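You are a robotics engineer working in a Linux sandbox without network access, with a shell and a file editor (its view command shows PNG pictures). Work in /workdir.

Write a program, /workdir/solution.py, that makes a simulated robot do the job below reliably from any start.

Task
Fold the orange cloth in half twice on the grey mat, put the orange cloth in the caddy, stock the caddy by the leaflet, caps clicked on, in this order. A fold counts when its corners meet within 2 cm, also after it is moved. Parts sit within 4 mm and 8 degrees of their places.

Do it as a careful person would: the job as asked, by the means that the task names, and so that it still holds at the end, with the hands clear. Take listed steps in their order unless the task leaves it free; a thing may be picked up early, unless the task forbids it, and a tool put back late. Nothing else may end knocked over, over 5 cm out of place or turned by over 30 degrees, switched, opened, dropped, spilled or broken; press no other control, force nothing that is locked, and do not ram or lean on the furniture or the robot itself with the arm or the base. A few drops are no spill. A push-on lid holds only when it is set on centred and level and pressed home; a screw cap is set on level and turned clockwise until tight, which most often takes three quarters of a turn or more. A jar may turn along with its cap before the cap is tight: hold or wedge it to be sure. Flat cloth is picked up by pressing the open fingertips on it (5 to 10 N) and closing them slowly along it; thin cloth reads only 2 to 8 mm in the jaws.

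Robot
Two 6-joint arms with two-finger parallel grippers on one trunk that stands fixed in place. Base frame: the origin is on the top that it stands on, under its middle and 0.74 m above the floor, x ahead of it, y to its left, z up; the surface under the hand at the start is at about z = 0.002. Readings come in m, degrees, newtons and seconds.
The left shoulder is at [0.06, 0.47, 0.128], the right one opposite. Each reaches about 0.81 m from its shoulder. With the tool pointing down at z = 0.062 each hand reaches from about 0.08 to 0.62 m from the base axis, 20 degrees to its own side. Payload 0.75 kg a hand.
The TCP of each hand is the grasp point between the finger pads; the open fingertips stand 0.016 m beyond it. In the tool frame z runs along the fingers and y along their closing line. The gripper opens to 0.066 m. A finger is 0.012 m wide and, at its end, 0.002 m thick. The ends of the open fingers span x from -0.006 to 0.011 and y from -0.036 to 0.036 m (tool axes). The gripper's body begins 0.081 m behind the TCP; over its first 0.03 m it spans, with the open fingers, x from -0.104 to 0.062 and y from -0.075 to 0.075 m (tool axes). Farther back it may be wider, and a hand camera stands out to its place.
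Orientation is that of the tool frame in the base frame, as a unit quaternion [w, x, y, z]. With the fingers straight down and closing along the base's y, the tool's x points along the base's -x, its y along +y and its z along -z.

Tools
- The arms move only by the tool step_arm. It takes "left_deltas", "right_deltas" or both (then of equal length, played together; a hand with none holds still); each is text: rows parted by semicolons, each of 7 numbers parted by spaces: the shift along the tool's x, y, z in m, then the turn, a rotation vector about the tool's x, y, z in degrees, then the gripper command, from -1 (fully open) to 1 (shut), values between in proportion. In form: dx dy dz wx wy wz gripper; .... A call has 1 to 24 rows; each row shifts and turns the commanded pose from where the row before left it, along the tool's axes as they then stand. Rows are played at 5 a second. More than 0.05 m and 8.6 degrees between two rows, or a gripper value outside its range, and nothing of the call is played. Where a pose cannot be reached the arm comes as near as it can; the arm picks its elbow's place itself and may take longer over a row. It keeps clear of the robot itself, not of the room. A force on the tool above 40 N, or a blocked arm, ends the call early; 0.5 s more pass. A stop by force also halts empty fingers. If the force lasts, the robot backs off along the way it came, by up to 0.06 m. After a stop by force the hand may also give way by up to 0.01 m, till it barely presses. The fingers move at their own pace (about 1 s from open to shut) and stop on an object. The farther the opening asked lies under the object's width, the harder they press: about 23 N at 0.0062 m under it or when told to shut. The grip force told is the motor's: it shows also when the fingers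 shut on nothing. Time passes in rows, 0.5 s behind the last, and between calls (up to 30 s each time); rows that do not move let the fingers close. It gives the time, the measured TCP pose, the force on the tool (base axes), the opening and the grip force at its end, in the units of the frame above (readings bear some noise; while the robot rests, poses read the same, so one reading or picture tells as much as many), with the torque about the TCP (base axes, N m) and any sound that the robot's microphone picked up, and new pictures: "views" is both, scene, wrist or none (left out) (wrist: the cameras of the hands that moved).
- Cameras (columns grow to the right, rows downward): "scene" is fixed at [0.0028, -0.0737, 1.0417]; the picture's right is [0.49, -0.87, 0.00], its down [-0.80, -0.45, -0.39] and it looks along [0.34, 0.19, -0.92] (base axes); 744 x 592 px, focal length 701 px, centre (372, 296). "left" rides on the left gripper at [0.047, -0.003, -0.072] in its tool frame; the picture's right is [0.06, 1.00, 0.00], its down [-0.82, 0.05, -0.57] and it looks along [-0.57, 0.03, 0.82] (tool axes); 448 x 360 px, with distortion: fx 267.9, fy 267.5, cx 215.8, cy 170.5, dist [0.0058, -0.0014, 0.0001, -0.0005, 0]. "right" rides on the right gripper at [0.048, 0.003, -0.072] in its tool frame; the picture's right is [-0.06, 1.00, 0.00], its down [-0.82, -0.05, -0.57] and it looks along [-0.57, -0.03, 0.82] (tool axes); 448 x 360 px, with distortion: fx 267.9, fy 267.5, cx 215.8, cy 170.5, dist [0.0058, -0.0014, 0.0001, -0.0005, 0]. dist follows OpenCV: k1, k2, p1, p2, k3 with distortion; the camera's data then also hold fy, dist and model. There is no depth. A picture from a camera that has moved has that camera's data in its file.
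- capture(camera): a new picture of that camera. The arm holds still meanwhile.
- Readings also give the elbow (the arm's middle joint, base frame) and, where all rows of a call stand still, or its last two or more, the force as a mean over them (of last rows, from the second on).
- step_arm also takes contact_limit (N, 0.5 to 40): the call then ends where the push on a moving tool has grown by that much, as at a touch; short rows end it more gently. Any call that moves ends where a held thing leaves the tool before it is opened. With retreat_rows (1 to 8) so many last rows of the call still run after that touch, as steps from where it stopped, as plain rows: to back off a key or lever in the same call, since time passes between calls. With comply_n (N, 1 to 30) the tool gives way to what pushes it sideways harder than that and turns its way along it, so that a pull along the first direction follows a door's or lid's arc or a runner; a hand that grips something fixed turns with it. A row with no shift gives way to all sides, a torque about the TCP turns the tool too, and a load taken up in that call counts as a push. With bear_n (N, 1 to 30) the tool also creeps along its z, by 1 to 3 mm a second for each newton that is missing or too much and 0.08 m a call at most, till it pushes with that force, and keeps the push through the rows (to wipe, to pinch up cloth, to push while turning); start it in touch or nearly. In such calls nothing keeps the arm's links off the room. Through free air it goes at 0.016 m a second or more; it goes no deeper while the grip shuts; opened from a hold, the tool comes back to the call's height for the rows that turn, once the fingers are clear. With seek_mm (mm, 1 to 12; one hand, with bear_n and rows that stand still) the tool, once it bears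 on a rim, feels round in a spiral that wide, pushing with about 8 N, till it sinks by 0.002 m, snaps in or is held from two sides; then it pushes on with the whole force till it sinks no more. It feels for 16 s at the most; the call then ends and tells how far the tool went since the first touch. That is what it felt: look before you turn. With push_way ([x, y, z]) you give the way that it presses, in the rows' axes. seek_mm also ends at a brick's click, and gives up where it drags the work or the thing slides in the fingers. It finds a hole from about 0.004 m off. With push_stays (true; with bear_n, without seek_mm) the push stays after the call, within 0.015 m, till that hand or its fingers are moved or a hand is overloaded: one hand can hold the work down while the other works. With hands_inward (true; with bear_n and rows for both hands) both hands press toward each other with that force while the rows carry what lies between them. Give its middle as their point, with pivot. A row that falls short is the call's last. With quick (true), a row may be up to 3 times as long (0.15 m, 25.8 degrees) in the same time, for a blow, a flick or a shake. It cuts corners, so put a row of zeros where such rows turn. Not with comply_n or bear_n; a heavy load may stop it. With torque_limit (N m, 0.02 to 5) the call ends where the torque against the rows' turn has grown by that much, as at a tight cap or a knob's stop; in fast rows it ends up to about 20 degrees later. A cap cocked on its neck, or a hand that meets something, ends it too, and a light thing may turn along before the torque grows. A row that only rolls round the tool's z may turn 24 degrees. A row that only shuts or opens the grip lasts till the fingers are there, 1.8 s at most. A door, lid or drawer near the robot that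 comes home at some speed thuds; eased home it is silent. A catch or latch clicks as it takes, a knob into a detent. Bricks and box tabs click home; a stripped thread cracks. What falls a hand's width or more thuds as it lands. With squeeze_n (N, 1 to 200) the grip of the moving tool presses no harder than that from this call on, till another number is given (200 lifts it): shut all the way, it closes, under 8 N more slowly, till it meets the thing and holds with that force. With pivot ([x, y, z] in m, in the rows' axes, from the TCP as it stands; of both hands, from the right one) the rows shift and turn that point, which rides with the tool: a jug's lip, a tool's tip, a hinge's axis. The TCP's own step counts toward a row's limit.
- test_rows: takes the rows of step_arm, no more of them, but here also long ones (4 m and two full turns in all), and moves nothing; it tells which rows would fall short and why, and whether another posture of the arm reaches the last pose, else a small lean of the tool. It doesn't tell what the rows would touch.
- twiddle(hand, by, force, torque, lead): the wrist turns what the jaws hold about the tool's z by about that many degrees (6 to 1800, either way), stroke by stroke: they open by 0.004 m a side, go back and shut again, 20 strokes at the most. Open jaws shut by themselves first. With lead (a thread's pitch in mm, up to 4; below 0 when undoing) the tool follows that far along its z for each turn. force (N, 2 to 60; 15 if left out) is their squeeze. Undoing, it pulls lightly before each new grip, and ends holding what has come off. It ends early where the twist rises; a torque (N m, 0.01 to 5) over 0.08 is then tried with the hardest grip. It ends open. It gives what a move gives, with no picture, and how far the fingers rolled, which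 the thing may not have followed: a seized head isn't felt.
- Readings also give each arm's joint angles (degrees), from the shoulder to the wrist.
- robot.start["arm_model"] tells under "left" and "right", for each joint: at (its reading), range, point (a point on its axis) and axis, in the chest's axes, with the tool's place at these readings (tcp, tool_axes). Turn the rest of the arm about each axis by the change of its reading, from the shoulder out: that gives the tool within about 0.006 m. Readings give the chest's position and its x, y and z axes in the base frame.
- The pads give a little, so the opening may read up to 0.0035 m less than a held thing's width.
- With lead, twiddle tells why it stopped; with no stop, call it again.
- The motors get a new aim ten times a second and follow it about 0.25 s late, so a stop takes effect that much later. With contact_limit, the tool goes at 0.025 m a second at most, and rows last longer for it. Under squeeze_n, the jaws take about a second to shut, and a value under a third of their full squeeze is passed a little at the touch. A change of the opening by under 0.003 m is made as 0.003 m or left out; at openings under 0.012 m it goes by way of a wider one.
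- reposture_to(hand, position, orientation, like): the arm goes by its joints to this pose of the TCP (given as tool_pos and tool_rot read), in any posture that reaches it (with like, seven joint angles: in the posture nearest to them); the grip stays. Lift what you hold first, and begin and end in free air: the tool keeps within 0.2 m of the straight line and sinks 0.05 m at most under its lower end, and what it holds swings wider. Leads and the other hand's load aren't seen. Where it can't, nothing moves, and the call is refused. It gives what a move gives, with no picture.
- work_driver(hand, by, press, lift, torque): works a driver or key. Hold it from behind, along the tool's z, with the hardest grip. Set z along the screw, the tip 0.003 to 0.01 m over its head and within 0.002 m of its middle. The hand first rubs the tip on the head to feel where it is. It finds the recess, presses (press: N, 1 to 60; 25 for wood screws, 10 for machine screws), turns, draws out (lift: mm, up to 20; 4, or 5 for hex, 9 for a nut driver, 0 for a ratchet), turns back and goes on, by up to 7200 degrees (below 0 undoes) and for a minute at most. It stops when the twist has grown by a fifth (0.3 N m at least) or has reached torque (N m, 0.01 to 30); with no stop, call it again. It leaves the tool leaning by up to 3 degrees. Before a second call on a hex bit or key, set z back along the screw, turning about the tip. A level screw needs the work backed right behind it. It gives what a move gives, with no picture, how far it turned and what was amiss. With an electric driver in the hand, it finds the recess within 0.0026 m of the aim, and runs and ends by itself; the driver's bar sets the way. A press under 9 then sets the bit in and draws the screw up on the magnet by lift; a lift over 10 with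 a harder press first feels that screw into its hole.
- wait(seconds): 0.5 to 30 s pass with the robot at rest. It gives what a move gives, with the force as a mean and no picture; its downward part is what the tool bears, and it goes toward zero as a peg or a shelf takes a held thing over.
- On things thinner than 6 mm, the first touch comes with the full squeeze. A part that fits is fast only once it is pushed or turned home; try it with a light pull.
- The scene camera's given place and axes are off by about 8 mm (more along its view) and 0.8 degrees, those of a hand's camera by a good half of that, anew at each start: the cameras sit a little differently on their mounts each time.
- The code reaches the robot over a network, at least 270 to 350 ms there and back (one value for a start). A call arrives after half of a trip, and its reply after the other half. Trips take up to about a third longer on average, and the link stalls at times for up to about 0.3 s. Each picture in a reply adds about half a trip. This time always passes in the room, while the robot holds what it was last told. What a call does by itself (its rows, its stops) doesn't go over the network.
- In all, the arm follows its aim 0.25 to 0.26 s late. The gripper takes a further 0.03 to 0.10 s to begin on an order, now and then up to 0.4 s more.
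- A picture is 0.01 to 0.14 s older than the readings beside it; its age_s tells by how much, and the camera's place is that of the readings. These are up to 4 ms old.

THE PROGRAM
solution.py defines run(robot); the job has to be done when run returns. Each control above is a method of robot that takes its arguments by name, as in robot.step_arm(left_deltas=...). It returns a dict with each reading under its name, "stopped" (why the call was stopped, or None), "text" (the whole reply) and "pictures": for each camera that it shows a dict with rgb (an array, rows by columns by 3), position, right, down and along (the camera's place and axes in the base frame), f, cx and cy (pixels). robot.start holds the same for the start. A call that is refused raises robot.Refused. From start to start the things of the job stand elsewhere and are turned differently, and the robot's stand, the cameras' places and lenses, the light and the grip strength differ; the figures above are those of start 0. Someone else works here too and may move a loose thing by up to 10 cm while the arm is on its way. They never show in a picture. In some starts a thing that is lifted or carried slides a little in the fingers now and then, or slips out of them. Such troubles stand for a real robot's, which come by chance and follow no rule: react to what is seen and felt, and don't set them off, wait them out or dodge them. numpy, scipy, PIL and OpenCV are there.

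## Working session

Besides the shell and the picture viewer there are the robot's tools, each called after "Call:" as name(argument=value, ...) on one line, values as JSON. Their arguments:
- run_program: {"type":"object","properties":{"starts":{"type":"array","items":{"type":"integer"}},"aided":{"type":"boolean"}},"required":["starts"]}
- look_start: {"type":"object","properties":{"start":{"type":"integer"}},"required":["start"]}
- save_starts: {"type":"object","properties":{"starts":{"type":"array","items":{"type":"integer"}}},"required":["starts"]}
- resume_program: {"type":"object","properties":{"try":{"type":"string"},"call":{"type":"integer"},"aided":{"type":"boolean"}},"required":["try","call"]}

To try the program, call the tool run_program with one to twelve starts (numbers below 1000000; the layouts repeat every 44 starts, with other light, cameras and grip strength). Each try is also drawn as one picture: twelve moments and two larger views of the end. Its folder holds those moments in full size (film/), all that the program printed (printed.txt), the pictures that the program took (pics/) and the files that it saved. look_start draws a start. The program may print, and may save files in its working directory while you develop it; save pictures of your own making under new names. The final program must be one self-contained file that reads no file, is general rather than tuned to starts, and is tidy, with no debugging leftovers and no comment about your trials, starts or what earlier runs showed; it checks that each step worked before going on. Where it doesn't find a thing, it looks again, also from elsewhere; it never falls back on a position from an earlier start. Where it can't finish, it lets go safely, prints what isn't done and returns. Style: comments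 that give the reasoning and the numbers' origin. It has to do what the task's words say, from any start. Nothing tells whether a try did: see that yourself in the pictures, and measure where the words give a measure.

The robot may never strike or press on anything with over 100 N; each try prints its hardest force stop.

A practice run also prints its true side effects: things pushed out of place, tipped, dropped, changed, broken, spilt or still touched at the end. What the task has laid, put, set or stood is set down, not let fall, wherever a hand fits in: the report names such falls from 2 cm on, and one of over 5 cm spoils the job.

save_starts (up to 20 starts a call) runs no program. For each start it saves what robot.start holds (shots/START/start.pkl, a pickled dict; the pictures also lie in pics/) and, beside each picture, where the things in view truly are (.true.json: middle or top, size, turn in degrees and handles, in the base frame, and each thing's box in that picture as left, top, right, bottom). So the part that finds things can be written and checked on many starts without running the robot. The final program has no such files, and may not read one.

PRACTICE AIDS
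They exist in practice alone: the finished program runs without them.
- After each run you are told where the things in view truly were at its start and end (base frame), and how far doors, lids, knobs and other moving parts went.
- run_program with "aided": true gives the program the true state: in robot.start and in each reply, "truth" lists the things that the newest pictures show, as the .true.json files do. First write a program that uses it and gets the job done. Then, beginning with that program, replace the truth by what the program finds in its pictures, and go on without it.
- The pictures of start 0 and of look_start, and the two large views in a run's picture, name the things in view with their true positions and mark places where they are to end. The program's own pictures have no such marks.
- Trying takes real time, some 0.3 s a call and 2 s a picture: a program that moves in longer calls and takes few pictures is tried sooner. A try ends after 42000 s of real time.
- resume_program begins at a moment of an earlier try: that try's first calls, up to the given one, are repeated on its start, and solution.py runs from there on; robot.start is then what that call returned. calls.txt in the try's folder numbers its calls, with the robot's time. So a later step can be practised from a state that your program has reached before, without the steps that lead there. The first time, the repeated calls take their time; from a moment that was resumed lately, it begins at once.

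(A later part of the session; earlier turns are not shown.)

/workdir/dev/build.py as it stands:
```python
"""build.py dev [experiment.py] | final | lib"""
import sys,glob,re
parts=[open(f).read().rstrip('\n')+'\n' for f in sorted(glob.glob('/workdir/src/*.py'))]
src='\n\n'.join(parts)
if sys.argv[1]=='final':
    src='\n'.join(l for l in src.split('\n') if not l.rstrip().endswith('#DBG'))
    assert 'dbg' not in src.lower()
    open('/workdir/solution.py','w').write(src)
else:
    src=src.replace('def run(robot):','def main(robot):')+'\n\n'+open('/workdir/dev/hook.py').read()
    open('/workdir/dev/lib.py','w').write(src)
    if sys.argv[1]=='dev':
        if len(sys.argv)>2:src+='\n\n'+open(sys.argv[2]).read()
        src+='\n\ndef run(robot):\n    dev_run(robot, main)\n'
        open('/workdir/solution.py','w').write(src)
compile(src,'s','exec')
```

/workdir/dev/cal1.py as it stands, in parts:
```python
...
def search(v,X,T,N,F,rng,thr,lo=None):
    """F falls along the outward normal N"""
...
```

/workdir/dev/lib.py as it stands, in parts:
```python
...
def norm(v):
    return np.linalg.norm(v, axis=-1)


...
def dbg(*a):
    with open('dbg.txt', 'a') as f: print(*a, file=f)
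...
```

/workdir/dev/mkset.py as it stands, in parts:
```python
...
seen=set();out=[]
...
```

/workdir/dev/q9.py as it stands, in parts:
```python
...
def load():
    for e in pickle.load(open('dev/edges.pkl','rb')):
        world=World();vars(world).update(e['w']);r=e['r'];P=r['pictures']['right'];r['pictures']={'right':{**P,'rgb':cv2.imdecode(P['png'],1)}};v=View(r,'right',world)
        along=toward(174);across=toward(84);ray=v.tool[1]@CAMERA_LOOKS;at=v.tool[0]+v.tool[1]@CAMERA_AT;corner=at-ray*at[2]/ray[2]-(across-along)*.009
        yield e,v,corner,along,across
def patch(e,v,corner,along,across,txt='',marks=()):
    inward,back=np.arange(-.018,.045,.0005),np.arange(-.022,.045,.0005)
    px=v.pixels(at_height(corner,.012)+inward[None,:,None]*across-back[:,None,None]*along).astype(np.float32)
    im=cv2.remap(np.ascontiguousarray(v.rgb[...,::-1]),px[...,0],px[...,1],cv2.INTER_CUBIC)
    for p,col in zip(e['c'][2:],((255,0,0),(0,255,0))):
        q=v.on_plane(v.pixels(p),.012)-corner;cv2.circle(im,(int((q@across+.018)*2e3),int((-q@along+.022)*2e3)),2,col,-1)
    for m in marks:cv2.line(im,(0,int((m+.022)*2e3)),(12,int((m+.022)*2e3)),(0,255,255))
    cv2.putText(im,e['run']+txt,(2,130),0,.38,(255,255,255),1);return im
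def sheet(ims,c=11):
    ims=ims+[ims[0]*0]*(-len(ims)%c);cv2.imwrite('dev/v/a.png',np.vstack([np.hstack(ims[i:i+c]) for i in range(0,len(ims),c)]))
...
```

View /workdir/dev/v/a.png

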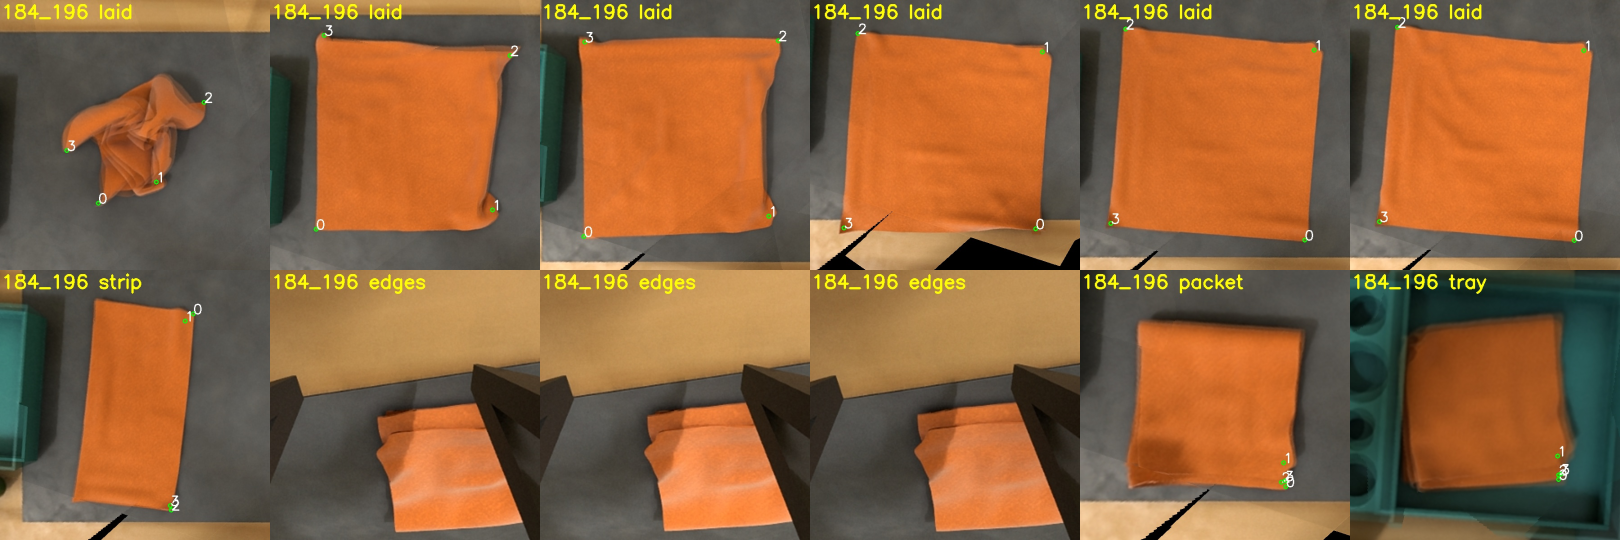

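```bash
cd /workdir && cat dev/q8.py dev/q9.py dev/q10.py; diff <(sed -n '/^def end_edges/,/^def square_up/p' dev/src_176/g_fold.py) <(sed -n '/^def end_edges/,/^def square_up/p' src/g_fold.py); grep -n "lack" dev/src_176/g_fold.py
```

```text
import sys,glob,pickle,re;sys.path.insert(0,'dev')
from lib import *
import lib
out=[]
for d in sorted(glob.glob('runs/1[4-8]*')):
    if not glob.glob(d+'/log.pkl') or not glob.glob(d+'/dbg.txt') or 'pinch edges' not in open(d+'/dbg.txt').read():continue
    L=pickle.load(open(d+'/log.pkl','rb'));st=glob.glob(d+'/state_*')
    if 'truth' not in L[0][1] or not st:continue
    w=pickle.load(open(st[0],'rb'))[1];world=World();vars(world).update(w);n=0
    for l in open(d+'/dbg.txt'):
        m=re.match(r' *(\d+) +\d+ r n',l)
        if m:k=int(m[1])
        if l.startswith('rel start'):n=0
        if l.startswith('pinch edges'):
            r=dict(L[k][1]);P=r.get('pictures',{}).get('right')
            if not P:continue
            r['pictures']={'right':{**P,'rgb':cv2.imdecode(P['png'],1)}};world.state=r['_state'];v=View(r,'right',world)
            lib.LOG[:]=L[:k+1]
            class A:pass
            A.world=world;f=dbg_shift(A);c=np.array([f(q) for q in dbg_truth('orange cloth')['own_corners']]);c=c[np.argsort(c[:,2])]
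            r['pictures']={'right':P};r.pop('truth',0)
            out.append(dict(run=d[5:].replace('start',''),n=n,r=r,w=dict(vars(world)),c=c,old=tuple(map(float,l.split()[2:4]))));n+=1
pickle.dump(out,open('dev/edges.pkl','wb'));print(len(out))
import sys,glob,pickle,re;sys.path.insert(0,'dev')
from lib import *
def load():
    for e in pickle.load(open('dev/edges.pkl','rb')):
        world=World();vars(world).update(e['w']);r=e['r'];P=r['pictures']['right'];r['pictures']={'right':{**P,'rgb':cv2.imdecode(P['png'],1)}};v=View(r,'right',world)
        along=toward(174);across=toward(84);ray=v.tool[1]@CAMERA_LOOKS;at=v.tool[0]+v.tool[1]@CAMERA_AT;corner=at-ray*at[2]/ray[2]-(across-along)*.009
        yield e,v,corner,along,across
def patch(e,v,corner,along,across,txt='',marks=()):
    inward,back=np.arange(-.018,.045,.0005),np.arange(-.022,.045,.0005)
    px=v.pixels(at_height(corner,.012)+inward[None,:,None]*across-back[:,None,None]*along).astype(np.float32)
    im=cv2.remap(np.ascontiguousarray(v.rgb[...,::-1]),px[...,0],px[...,1],cv2.INTER_CUBIC)
    for p,col in zip(e['c'][2:],((255,0,0),(0,255,0))):
        q=v.on_plane(v.pixels(p),.012)-corner;cv2.circle(im,(int((q@across+.018)*2e3),int((-q@along+.022)*2e3)),2,col,-1)
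    for m in marks:cv2.line(im,(0,int((m+.022)*2e3)),(12,int((m+.022)*2e3)),(0,255,255))
    cv2.putText(im,e['run']+txt,(2,130),0,.38,(255,255,255),1);return im
def sheet(ims,c=11):
    ims=ims+[ims[0]*0]*(-len(ims)%c);cv2.imwrite('dev/v/a.png',np.vstack([np.hstack(ims[i:i+c]) for i in range(0,len(ims),c)]))
if __name__=='__main__':
    ims=[];seen=set()
    for e,v,corner,along,across in load():
        t=(corner-e['c'][2:])@along*1e3;err=e['old'][1]-max(t.max(),e['old'][0])
        if (e['n']==0 and int(e['run'][:3])>=169 or abs(err)>9) and (e['run'],e['n']>0) not in seen:seen.add((e['run'],e['n']>0));ims.append((err,patch(e,v,corner,along,across,' %d'%err,np.array(e['old'])*1e-3)))
    print(len(ims));sheet([i for _,i in sorted(ims,key=lambda x:x[0])])
import sys;sys.path.insert(0,'dev')
from q9 import *
D=[]
inward, back = np.arange(-0.02, 0.06, 0.001), np.arange(-0.022, 0.045, 0.0005)
for e,v,corner,along,across in load():
    c=e['c'];M=norm(c[:,None]-c).max()
    if M>.036:continue
    pixels = v.pixels(at_height(corner, 0.012) + inward[:, None, None] * across - back[:, None] * along)
    cloth = ndimage.binary_fill_holes(sample(v.orange(), pixels, 0, False) > 0);r0=np.argmax(cloth[:, back > 0.02].mean(1) > 0.9)
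    light=sample(v.light,pixels);ol=(corner - v.on_plane(pixels[np.arange(len(inward)), cloth.argmax(1)], 0.005)) @ along
    D.append((e['run'],np.ptp(c@along)*1e3,r0,light,cloth,ol,M*1e3))
res=[]
for a,b in((5,20),(3,12),(3,20),(3,28),(5,35),(3,40)):
  for n,th in((3,.18),(3,.14),(4,.18),(5,.2),(5,.16),(3,.11)):
    for pc in(20,35,50,65):
      for only in(0,1):
        err=[]
        for run,t,r0,light,cloth,ol,M in D:
            rows=r0+np.arange(a,b);l=ndimage.gaussian_filter(light,(1,.5))[rows];st=(l[:,n:]-l[:,:-n]>th)&cloth[rows][:,n:]
            o=np.median(ol[rows]);tops=np.maximum(np.where(st,back[:-n],-1).max(1),o)
            if only and np.mean(tops>o+.004)>.3:tops=tops[tops>o+.004]
            err.append((np.percentile(tops,pc)-o)*1e3-t)
        err=np.array(err);res.append((err.std(),(a,b),(n,th),pc,only,np.median(err).round(1),np.sort(err-np.median(err))[[0,1,2,3,-4,-3,-2,-1]].round().tolist()))
print(len(D));[print('%.2f'%r[0],*r[1:]) for r in sorted(res)[:8]+[r for r in res if r[1:5]==((5,20),(3,.18),50,0)]]
7c7
<     inward, back = np.arange(-0.02, 0.04, 0.001), np.arange(-0.022, 0.045, 0.0005)
---
>     inward, back = np.arange(-0.02, 0.058, 0.001), np.arange(-0.022, 0.045, 0.0005)
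10c10
<     rows = np.argmax(cloth[:, back > 0.02].mean(1) > 0.9) + np.arange(5, 20)
---
>     rows = np.argmax(cloth[:, back > 0.02].mean(1) > 0.9) + np.arange(3, 38)
14,16c14,19
<     steps = (light[:, 3:] - light[:, :-3] > 0.18) & cloth[:, 3:]
<     outline = np.median((corner - view.on_plane(pixels[np.arange(len(rows)), cloth.argmax(1)], 0.005)) @ along)
<     return outline, max(outline, np.median(np.where(steps, back[:-3], -np.inf).max(1)))
---
>     steps = (light[:, 5:] - light[:, :-5] > 0.16) & cloth[:, 5:]
>     outline = np.median((corner - view.on_plane(pixels[np.arange(17), cloth[:17].argmax(1)], 0.005)) @ along)
>     tops = np.where(steps, back[:-5], -np.inf).max(1)
>     tops = tops[tops > outline + 0.004]
>     # Where the hem arches up it seems to lie farther back, so its nearer stretches count.
>     return outline, np.percentile(tops, 25) if len(tops) > 0.3 * len(rows) else outline
360:        lack = (outline + top) / 2 - 0.003
362:        if lack < 0.001 or not strokes_left:
366:        rub(arms, "right", place, 0, 2, along * (1.3 * lack + 0.003))
381:def is_flat(sheet, slack=0.005, nick=0.0):
384:    return sheet.area > 0.99 - 2 * slack and max(*np.abs(sides), *gaps - nick) < 0.009 + slack
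```

```bash
cd /workdir && python - <<'E'
import re
s=open('dev/q8.py').read().replace("out=[]","out=pickle.load(open('dev/edges.pkl','rb'));out=[e for e in out if not e['run'].startswith('184')]").replace("runs/1[4-8]*","runs/184*")
open('dev/q8b.py','w').write(s)
E
python dev/build.py lib && timeout 200 python dev/q8b.py && cat > dev/q11.py <<'E'
import sys;sys.path.insert(0,'dev')
from q9 import *
ims=[]
for e,v,corner,along,across in load():
    if e['run'].startswith('184'):
        ims.append(cv2.resize(patch(e,v,corner,along,across,' %d'%e['n'],np.array(e['old'])*1e-3),None,fx=1.3,fy=1.3))
sheet(ims,10)
E
python dev/q11.py
```

```text
278
```

View /workdir/dev/v/a.png

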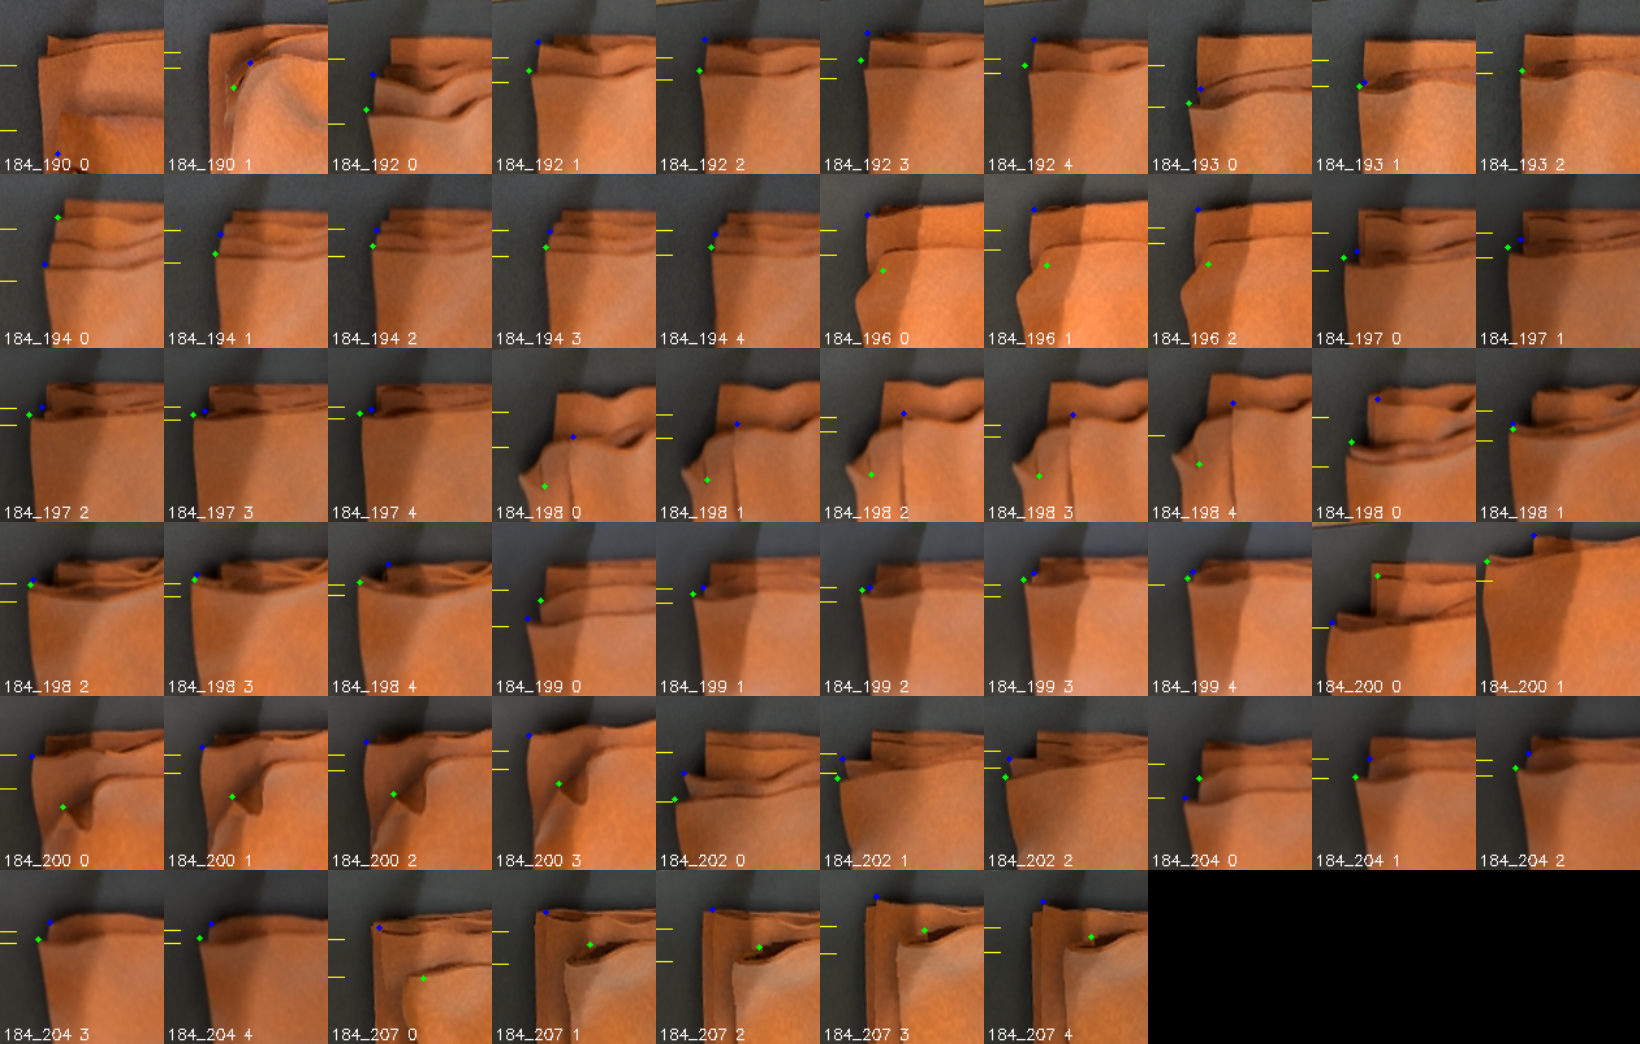

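```bash
cd /workdir && python - <<'E'
import glob,re,numpy as np,ast
rows=[]
for d in sorted(glob.glob('runs/1[6-8]*')):
    if int(d[5:8])<165: continue
    try: L=open(d+'/dbg.txt').read().split('\n')
    except: continue
    last=None;first=True;laid=None
    for i,l in enumerate(L):
        if l.startswith('rel laid'): laid=np.array(ast.literal_eval(l.split(' ',2)[2]))
        if l.startswith(('rel stroked','rel patted')): last=np.array(ast.literal_eval(l.split(' ',2)[2]))
        if l.startswith('sheet packet') and last is not None and first:
            m=re.search(r'MIS (\d+)',l); 
            t=[re.search(r'MIS (\d+)',x) for x in L[i+1:] if x.startswith('sheet')][:1]
            tr=[x for x in L[i+1:] if x.startswith('sheet')][:1]
            tm=int(t[0][1]) if tr and 'tray' in tr[0] and t[0] else -1
            off=last[:2].mean(0)-last[2:].mean(0)
            rows.append((d[5:],*off,last[:,2].max(),int(m[1]),tm,*(laid[:2].mean(0)-laid[2:].mean(0))));first=False
A=np.array([r[1:] for r in rows]);print(len(A));g=A[:,4]<35
print('u,v,z off median',np.median(A[g,:3],0),'pcts u',np.percentile(A[g,0],[3,10,25,50,75,90,97]),'v',np.percentile(A[g,1],[3,10,25,50,75,90,97]))
for r in rows:
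    if r[5]>=16 or r[6]>=17 or r[6]<0: print(r[0],np.round(r[1:],0).astype(int).tolist())
k=g&(A[:,5]>0)
for lo,hi in((-20,0),(0,3),(3,6),(6,9),(9,30)):
    q=k&(A[:,0]>=lo)&(A[:,0]<hi);print(lo,hi,q.sum(),A[q,4].mean().round(1),A[q,5].mean().round(1))
for lo,hi in((-20,-2),(-2,1),(1,3),(3,6),(6,30)):
    q=k&(A[:,1]>=lo)&(A[:,1]<hi);print('v',lo,hi,q.sum(),A[q,4].mean().round(1),A[q,5].mean().round(1))
E
```

```text
61
u,v,z off median [2.75 1.5  5.  ] pcts u [-8.755 -4.85  -2.875  2.75   5.875 10.35  15.845] v [-8.   -3.85 -1.5   1.5   5.5   7.    9.  ]
165_start27 [-31, 54, 11, 18, 138, -1, -36, 60, 8]
166_start31 [0, 4, 9, 13, 13, -1, 0, 18, 8]
169_start58 [10, -8, 2, 8, 36, -1, 10, 10, 5]
169_start64 [4, 6, 4, 9, 23, 26, 6, 22, 4]
169_start72 [3, -4, 2, 9, 34, -1, 3, 2, 2]
170_start105 [-4, 54, 25, 32, 69, -1, -3, 54, 26]
170_start108 [-3, -6, 7, 12, 16, 18, -4, -4, 6]
170_start27 [6, -1, 3, 7, 22, 23, 6, 10, 6]
170_start58 [-6, -8, 10, 21, 26, 21, -3, 4, 8]
170_start64 [9, -13, -2, 6, 23, 24, 10, -12, -4]
170_start70 [-16, -23, 3, 7, 43, -1, -16, -12, 6]
170_start94 [8, 30, 4, 16, 68, -1, 1, 37, 25]
171_start110 [24, 14, 2, 5, 43, -1, 20, 18, 4]
171_start112 [21, 6, 2, 6, 24, -1, 19, 19, 2]
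171_start113 [11, -8, 4, 9, 30, 29, 12, 8, 2]
176_start132 [-3, -2, 2, 10, 12, -1, -3, -2, 4]
176_start137 [-4, 7, 4, 8, 16, 17, -6, 18, 8]
176_start140 [-4, -2, 6, 10, 11, 18, -4, 8, 6]
177_start145 [13, 8, 5, 10, 18, 13, 12, 19, 4]
177_start146 [-10, 30, 23, 40, 54, -1, -11, 26, 32]
177_start147 [-2, 0, 4, 8, 14, 17, -3, 3, 4]
177_start148 [-4, -8, 4, 9, 12, 25, -4, -8, 5]
177_start151 [-2, 0, 14, 21, 17, 15, -1, 10, 14]
177_start152 [-6, 9, 10, 16, 29, 28, -10, 9, 18]
177_start159 [14, 2, 2, 5, 19, 7, 11, 13, 2]
177_start163 [1, 0, 6, 10, 7, -1, -2, 4, 9]
182_start146 [2, -2, 8, 13, 11, -1, 4, 12, 8]
183_start146 [3, 0, 8, 14, 12, -1, 4, 12, 7]
184_start190 [-12, 2, 14, 20, 22, 23, -14, 25, 32]
184_start196 [1, 6, 4, 9, 21, 21, 0, 9, 4]
184_start198 [2, 9, 10, 15, 28, -1, 2, 17, 10]
184_start200 [18, 6, 1, 5, 21, -1, 15, 18, 5]
184_start202 [10, 8, 6, 11, 17, 15, 8, 16, 10]
184_start207 [-15, -4, 6, 15, 28, 31, -12, 10, 4]
-20 0 16 16.4 18.4
0 3 6 11.2 11.3
3 6 11 13.2 14.0
6 9 5 13.6 12.0
9 30 7 19.6 16.6
v -20 -2 9 18.9 20.8
v -2 1 11 13.1 13.5
v 1 3 7 12.9 11.6
v 3 6 6 12.5 12.8
v 6 30 12 16.8 16.5
```

```bash
cd /workdir && cat src/g_cloth.py
```

```text
# ---------------------------------------------------------------------------------------------
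# Handling the cloth
# ---------------------------------------------------------------------------------------------

PINCH = 0.032       # a narrower pinch raises too low a pleat to hold
NIP = 0.026         # wide enough to straddle a crease
WIDE_NIP = 0.05     # and the corner of a packet
FOLD_WAY = 84       # about the heading that the first crease faces; both hands then reach both of its ends
# Shut fingers read less than 0.0005 when empty, 0.0012 on one layer and 0.002 or more on two.
ONE_LAYER, TWO_LAYERS = 0.001, 0.0018
LEANS = range(-30, 46, 5)
BANKS = (0, -15, 15, -30, 30, -45, 45)


def raised(stance, z):
    """Poses with the lowest corner of the fingertips, which are 0.01 wide, at this height."""
    return {side: tip_pose(at_height(tip, z + 0.005 * abs(np.sin(np.radians(angles[1])))), angles)
            for side, (tip, angles) in stance.items()}


def one_step(poses):
    return {side: [pose] for side, pose in poses.items()}


def shifted(arms, side, shift):
    p, R = arms.pose(side)
    return p + shift, R


def rise(arms, sides, height=0.05):
    return arms.move_all({side: [shifted(arms, side, UP * 0.02), shifted(arms, side, UP * height)]
                          for side in sides}, step=0.012)


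def downward(arms, side, force=5):
    """The options with which a call presses straight down; 5 N take hold of cloth."""
    return {"bear_n": force, "push_way": (-arms.pose(side)[1][2]).round(4).tolist()}


def lower(arms, stance, top):
    """Bring the fingertips to just over the cloth; the arms are too stiff to go further unfelt."""
    arms.move_all(one_step(raised(stance, top + 0.012)), step=0.01, rest=1)
    arms.settle(raised(stance, top + 0.008), 0.0015)
    arms.move_all(one_step(raised(stance, top + 0.004)), rest=1)


def come_down(arms, sheet, stance, opening, top=CLOTH_Z, mend=None):
    """Lower the hands after a close look. Gives their stance, or None if they are not over the cloth.

    mend(view, tip) gives the shift that the close view asks of a hand.
    """
    arms.jaws.update(dict.fromkeys(stance, opening))
    travel(arms, raised(stance, top + 0.05), look=True)
    mended = {}
    for side, (tip, angles) in stance.items():
        view = arms.view(side)
        shift = mend(view, tip) if mend else 0
        if shift is None or norm((arms.tip(side) - tip)[:2]) > 0.03 or not sheet.still_in(view, tip):
            dbg("## GONE")  #DBG
            return None
        mended[side] = tip + shift, angles
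    lower(arms, mended, top)
    return mended


def rub(arms, side, place, opening, force, shift=None):
    """Press the fingertips on the cloth, draw them along if there is a shift, and lift them off."""
    arms.jaws[side] = opening
    arms.move(side, raised({side: place}, 0.045)[side])
    lower(arms, {side: place}, 0.008)
    arms.play({side: [(arms.joints(side), opening)] * 7}, **downward(arms, side, force))
    if shift is not None:
        track = arms.track({side: [shifted(arms, side, shift)]}, 0.003)[side]
        arms.play({side: track + track[-1:] * 2}, **downward(arms, side, force))
    rise(arms, [side])


def holds_cloth(arms, side):
    return arms.opening(side) > ONE_LAYER


def pinch(arms, side, place, inward, top, least):
    """Press and shut the lowered fingers. If they read less than least, the edge has slid out and they try further in."""
    (tip, angles), opening = place, arms.jaws[side]
    for attempt in range(3):
        if attempt:
            arms.jaws[side] = opening
            rise(arms, [side], 0.025)
            lower(arms, {side: (tip + toward(inward) * 0.003 * attempt, angles)}, top)
        arms.play({side: [(arms.joints(side), opening)] * 5}, squeeze_n=200, **downward(arms, side))
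        # Under a limit to their squeeze the jaws shut within the one row.
        arms.play({side: [(arms.joints(side), 0)]}, squeeze_n=20, **downward(arms, side))
        dbg("pinch", side, arms.opening(side))  #DBG
        if arms.opening(side) > least:
            break


def shut_shifting(arms, side, shift, **options):
    """Shut the jaws while the hand shifts. It starts a row ahead, as the arm follows later than the jaws."""
    rows = int((arms.jaws[side] + 0.002) / 0.0072) + 1
    track = arms.track({side: [shifted(arms, side, shift)]}, norm(shift) / rows)[side]
    openings = np.linspace(arms.jaws[side], 0.013, len(track))
    arms.play({side: [(joints, opening) for (joints, _), opening in zip(track, openings)]}, squeeze_n=200, **options)
    arms.play({side: [(arms.joints(side), 0)]}, squeeze_n=20, **options)


def nip(arms, side, inward, force=3):
    """Take a crease that the lowered fingers straddle. Says whether they hold it.

    The hand goes inward as the jaws close, so the finger on the cloth stays put and drags no layer
    over another.
    """
    arms.play({side: [(arms.joints(side), arms.jaws[side])] * 5}, squeeze_n=200, **downward(arms, side, force))
    shut_shifting(arms, side, inward * (arms.jaws[side] / 2 + 0.001), **downward(arms, side, force))
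    return holds_cloth(arms, side)


def lift(arms, stance):
    """Lift the pinched cloth a little. Says whether all hands hold it; if not, all let go."""
    if all(holds_cloth(arms, side) for side in stance):
        arms.move_all(one_step(raised(stance, 0.04)), step=0.008, tied=True)
        if all(holds_cloth(arms, side) for side in stance):
            return True
    dbg("## MISS", [arms.opening(side) for side in stance])  #DBG
    arms.move_all(one_step(raised(stance, 0.014)), step=0.008, tied=True)
    let_go(arms, stance)
    return False


def take(arms, sheet, stance, opening, top=CLOTH_Z, at_hems=False):
    """Come down, pinch and lift. Says whether all hands hold the cloth."""
    # The camera looks aslant, so it places a flat hem well but not the raised corners of a heap.
    stance = come_down(arms, sheet, stance, opening, top, sheet.shift_in if at_hems else None)
    if not stance:
        return False
    for side, place in stance.items():
        # For a fold it takes a whole pleat; on half of one the cloth hangs askew.
        pinch(arms, side, place, heading(sheet.middle - place[0]), top, TWO_LAYERS if at_hems else ONE_LAYER)
    return lift(arms, stance)


def let_go(arms, sides, opening=0.026):
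    arms.set_jaws(dict.fromkeys(sides, opening), rows=2)
    rise(arms, sides)


def swung(before, after):
    """Routes from stance to stance. Two hands go round their middle, which keeps the cloth taut."""
    steps = np.linspace(0, 1, 7)
    routes = {side: between(side, tip_pose(*before[side]), tip_pose(*after[side]), steps) for side in after}
    if len(routes) == 2:
        tips = [np.array([p + R @ TIP for p, R in routes[side]]) for side in SHOULDER]
        lines = tips[0] - tips[1]
        slack = (np.linspace(norm(lines[0]), norm(lines[-1]), len(steps)) - norm(lines))[:, None] * unit(lines)
        for side, sign in zip(SHOULDER, (1, -1)):
            routes[side] = [(p + sign * gap / 2, R) for (p, R), gap in zip(routes[side], slack)]
    return {side: route[1:] for side, route in routes.items()}


def lay(arms, plan, opening=0.026):
    """Follow a plan of plan_laying() and let go. If one hand loses the cloth, the other lays it down."""
    paces = [(0.015, 2), (0.015, 4)] + [(0.012, 0)] * (len(plan) - 4) + [(0.006, 1)]   # the rests calm its swing
    for k, (step, rest) in enumerate(paces, 1):
        routes = swung(plan[1], plan[2]) if k == 2 else {side: [tip_pose(*place)] for side, place in plan[k].items()}
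        if not (arms.move_all(routes, step=step, rest=rest, tied=True)
                or arms.move_all({side: route[-1:] for side, route in routes.items()}, step=step, rest=rest, tied=True)):
            dbg("## STOP", arms.reply["stopped"])  #DBG
            break
        dbg_leg(arms, k)  #DBG
    dbg("laid with", [arms.opening(side) for side in plan[0]], [arms.reply[side + "_contact_force"] for side in plan[0]])  #DBG
    let_go(arms, plan[0], opening)


def corner_choices(corner, along, across):
    """Pinches at a corner with the pleat along one edge, so that it sends no wave into the cloth."""
    tip = corner + toward(along) * 0.009 + toward(across) * (PINCH / 2 + 0.004)
    return [(2 * abs(off), tip, (along + flip + off, lean, 0))
            for flip in (0, 180) for off in range(-48, 49, 8) for lean in LEANS]


def edge_choices(edge, inward):
    """Pinches whose pleat runs inward from an edge."""
    return [(3 * abs(off), edge + toward(inward) * 0.01, (inward + flip + off, lean, 0))
            for flip in (0, 180) for off in (0, -6, 6, -12, 12) for lean in LEANS]


def carried(room, before, tips, yaws):
    """The next stance: at these places, at about these yaws and tilted as need be.

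    No wrist may pass the end of its range: it would roll back the long way and wring the cloth.
    """
    choices = {}
    for side, (_, (yaw, *tilt)) in before.items():
        roll = wrist_roll(side, before[side]) - (yaws[side] - yaw)
        places = [(2 * abs(off) + np.hypot(lean - tilt[0], bank - tilt[1]), tips[side], (yaws[side] + off, lean, bank))
                  for off in (0, -12, 12, -24, 24) for lean in LEANS for bank in {tilt[1], *BANKS}]
        choices[side] = [choice for choice in places if abs(wrist_roll(side, choice[1:]) - roll) < 130]
    return best_stance(room, choices, 0)


def glide(length, drag):
    """Stops (way still to go, height) that brush a hanging cloth's hem on the mat and lay it down.

    The hands go further than they sink, by drag, which sweeps the hem back and pulls it straight.
    """
    return [(length + drag, length + 0.02), (length - 0.025, length - 0.03), (0.012, 0.03), (0, 0.014)]


def plan_laying(room, choices, opening, ends, turns, way, stops):
    """Stances that pinch the cloth, lift it straight up, turn it and go along way to the ends, or None."""
    for stance in good_stances(room, choices, opening, (0, 0.05)):
        yaws = {side: angles[0] for side, (_, angles) in stance.items()}
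        legs = [({side: at_height(tip, stops[0][1]) for side, (tip, _) in stance.items()}, yaws)]
        legs += [({side: at_height(end - toward(way) * back, z) for side, end in ends.items()},
                  {side: yaws[side] + turns[side] for side in stance}) for back, z in stops]
        plan = [stance]
        for tips, turned in legs:
            plan.append(plan[-1] and carried(room, plan[-1], tips, turned))
        dbg_plan(plan)  #DBG
        if plan[-1]:
            return plan
    return None
```

```bash
cd /workdir && python - <<'E'
import glob,re,numpy as np,ast
rows=[]
for d in sorted(glob.glob('runs/1[6-8]*')):
    try: L=open(d+'/dbg.txt').read().split('\n')
    except: continue
    last=None
    for l in L:
        if l.startswith('rel laid'): o0=None
        if l.startswith(('rel stroked','rel patted')): last=np.array(ast.literal_eval(l.split(' ',2)[2]))
        if l.startswith('pinch edges') and last is not None:
            o,t=map(float,l.split()[2:4])
            if o0 is None:o0=o
            v=last[:,1];need=(v[:2].max()+v[:2].min())/2-v[2:].mean()
            if np.ptp(last,axis=0).max()<30 and last[:,2].max()<19: rows.append((int(d[5:8]),o,t,o0,need))
A=np.array(rows)
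for name,k in(('old',A[:,0]<182),('new',A[:,0]>=184)):
    _,o,t,o0,need=A[k].T;print(name,k.sum())
    for w in(0,.5,1):
      for lo,hi in((-3,5),(-1,4),(0,5)):
        e=(o+t)/2-w*np.clip(o0,lo,hi)-need;print('  w',w,lo,hi,'med %.1f'%np.median(e),'mad %.1f'%(1.48*np.median(abs(e-np.median(e)))),'sd %.1f'%e.std())
        if not w:break
E
```

```text
old 140
  w 0 -3 5 med 0.7 mad 4.7 sd 4.3
  w 0.5 -3 5 med -0.4 mad 4.5 sd 4.2
  w 0.5 -1 4 med -0.3 mad 4.6 sd 4.2
  w 0.5 0 5 med -0.4 mad 4.5 sd 4.1
  w 1 -3 5 med -1.0 mad 4.1 sd 4.2
  w 1 -1 4 med -1.1 mad 4.2 sd 4.2
  w 1 0 5 med -1.3 mad 4.0 sd 4.1
new 55
  w 0 -3 5 med -0.5 mad 5.0 sd 4.2
  w 0.5 -3 5 med -1.9 mad 4.7 sd 3.9
  w 0.5 -1 4 med -1.8 mad 4.7 sd 3.9
  w 0.5 0 5 med -2.3 mad 4.4 sd 3.9
  w 1 -3 5 med -2.9 mad 3.8 sd 3.8
  w 1 -1 4 med -2.6 mad 4.1 sd 3.8
  w 1 0 5 med -2.9 mad 3.9 sd 3.8
```

```bash
cd /workdir && python - <<'E'
import glob,re,numpy as np,ast
rows=[];seen=set()
for d in sorted(glob.glob('runs/1[5-8]*')):
    try: L=[l for l in open(d+'/dbg.txt').read().split('\n') if l.startswith(('cloth [','sheet ','## untuck'))]
    except: continue
    for i,l in enumerate(L):
        if l.startswith('sheet strip') and i>=3 and L[i-2].startswith('sheet laid') and L[i-3].startswith('cloth'):
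            if L[i-3] in seen: continue
            seen.add(L[i-3])
            c=np.array(ast.literal_eval(re.match(r'cloth (\[\[.*?\]\])',L[i-3])[1]),float)
            g=ast.literal_eval(re.findall(r'\[.*?\]',L[i-2])[1])
            m=c.mean(0);order=[np.argmax((c-m)[:,:2]@v) for v in((1,1),(-1,1),(-1,-1),(1,-1))];c=c[order]
            # inward displacement of each corner against the parallelogram of the other three
            dis=[]
            for k in range(4):
                a,b=c[(k+1)%4],c[k-1];dis.append((554-np.linalg.norm((c[k]-a)[:2])-np.linalg.norm((c[k]-b)[:2]))/2)
            ms=[re.search(r'MIS (\d+)',x) for x in L[i:i+6] if x.startswith('sheet')]
            ms=[int(x[1]) for x in ms if x]
            rows.append((d[5:].replace('start',''),g,np.round(dis).astype(int).tolist(),c[:,2].astype(int).tolist(),ms))
print(len(rows))
for r in sorted(rows,key=lambda r:-max(r[1]))[:42]:print(*r)
import collections
for lo,hi in((0,4),(4,5),(5,6),(6,7),(7,8),(8,20)):
    q=[r for r in rows if lo<=max(r[1])<hi];print(lo,hi,len(q),'strip',np.mean([r[4][0] for r in q]).round(1),'bad',sum(r[4][-1]>=20 for r in q))
E
```

```text
76
184_198 [2, 10, 3, 9] [8, 9, 12, 11] [3, 3, 3, 3] [8, 12, 14]
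170_94 [2, 1, 1, 9] [10, 1, 4, 13] [4, 5, 6, 9] [24, 24, 68]
177_151 [2, 9, 1, 1] [6, 4, 1, 3] [3, 6, 3, 10] [9]
177_157 [1, 3, 1, 9] [4, 6, 12, 10] [6, 3, 7, 3] [13, 11, 12]
184_198 [5, 9, 9, 3] [4, 13, 19, 10] [3, 1, 1, 3] [26, 28]
184_198 [4, 8, 4, 9] [10, 5, 9, 14] [3, 3, 7, 2] [5]
170_108 [0, 1, 8, 5] [3, 4, 9, 9] [10, 3, 3, 3] [16, 16, 16]
170_58 [8, 0, 2, 5] [9, 2, 5, 12] [11, 3, 3, 15] [18, 18, 26]
171_94 [8, 0, 0, 5] [8, 6, 4, 6] [3, 10, 7, 3] [12, 5, 5]
177_151 [2, 8, 3, 2] [6, 15, 14, 5] [4, 9, 3, 3] [16, 17, 15]
184_198 [8, 1, 5, 3] [4, 7, 15, 12] [3, 3, 16, 3] [26, 282]
184_207 [1, 1, 0, 8] [14, 0, 2, 16] [8, 3, 7, 4] [25, 28, 31]
169_70 [2, 2, 1, 7] [6, 1, 4, 10] [8, 3, 3, 3] [25, 4, 278]
171_110 [2, 3, 7, 1] [1, 9, 13, 5] [4, 3, 1, 1] [28, 43]
171_72 [1, 1, 2, 7] [7, 2, 3, 9] [14, 3, 3, 3] [12, 11, 8]
176_132 [2, 6, 5, 7] [6, 3, 7, 10] [7, 3, 3, 3] [7, 12]
176_135 [5, 2, 7, 2] [3, 4, 11, 10] [6, 3, 3, 3] [12, 15, 14]
177_147 [3, 7, 2, 1] [7, 2, 1, 5] [3, 3, 3, 3] [8, 278, 14]
177_163 [3, 1, 7, 3] [0, 3, 11, 8] [4, 3, 3, 4] [12, 7]
184_200 [3, 7, 2, 2] [2, 5, 4, 2] [5, 4, 4, 3] [5, 21]
157_58 [2, 0, 6, 2] [3, 6, 11, 8] [10, 3, 3, 3] [10, 17, 16]
169_58 [6, 0, 2, 6] [10, 2, 3, 11] [10, 3, 3, 13] [21, 8, 36]
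169_64 [0, 0, 6, 0] [0, 0, 4, 4] [7, 3, 3, 4] [25, 6, 23]
170_27 [3, 1, 0, 6] [2, 1, 3, 5] [4, 3, 3, 3] [21, 21, 22]
170_72 [6, 0, 1, 3] [4, 2, 3, 5] [3, 4, 9, 3] [21, 21, 282]
171_112 [0, 3, 2, 6] [3, 1, 4, 6] [5, 4, 2, 3] [14, 24]
176_134 [4, 2, 6, 0] [2, 4, 5, 3] [3, 3, 3, 3] [10, 10, 12]
176_137 [1, 2, 0, 6] [4, 0, 3, 8] [6, 3, 3, 3] [18, 16, 17]
176_139 [1, 0, 1, 6] [2, 1, 3, 4] [4, 6, 6, 3] [16, 14, 15]
177_146 [6, 0, 1, 4] [6, 3, 4, 7] [11, 3, 3, 3] [12, 54]
177_152 [3, 0, 1, 6] [1, 0, 8, 9] [4, 3, 3, 5] [20]
184_192 [1, 6, 5, 1] [5, 2, 2, 5] [4, 3, 3, 5] [10, 12, 11]
184_196 [1, 2, 2, 6] [7, 2, 6, 11] [5, 14, 3, 3] [17, 21, 21]
184_197 [0, 3, 6, 3] [6, 2, 6, 10] [7, 8, 7, 3] [14, 11, 12]
152_97 [4, 1, 5, 2] [3, 8, 13, 9] [3, 10, 7, 3] [17, 16, 17]
169_71 [4, 1, 0, 5] [2, 2, 3, 4] [4, 3, 3, 4] [19, 10]
170_70 [1, 0, 1, 5] [0, 4, 11, 6] [6, 4, 3, 5] [30, 30, 43]
171_114 [1, 1, 5, 2] [2, 1, 3, 4] [7, 8, 3, 3] [12, 11, 13]
174_72 [5, 2, 1, 3] [3, 0, 3, 6] [3, 3, 9, 3] [13]
176_138 [4, 5, 0, 2] [6, 7, 3, 2] [3, 3, 5, 6] [9, 12, 12]
176_141 [2, 5, 2, 3] [9, 8, 6, 6] [7, 3, 3, 14] [7, 15, 13]
177_162 [5, 1, 2, 0] [5, 3, 3, 5] [7, 3, 3, 4] [7, 11, 12]
0 4 11 strip 14.6 bad 5
4 5 21 strip 12.0 bad 6
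5 6 10 strip 13.5 bad 2
6 7 14 strip 16.4 bad 8
7 8 8 strip 13.6 bad 3
8 20 12 strip 16.5 bad 5
```

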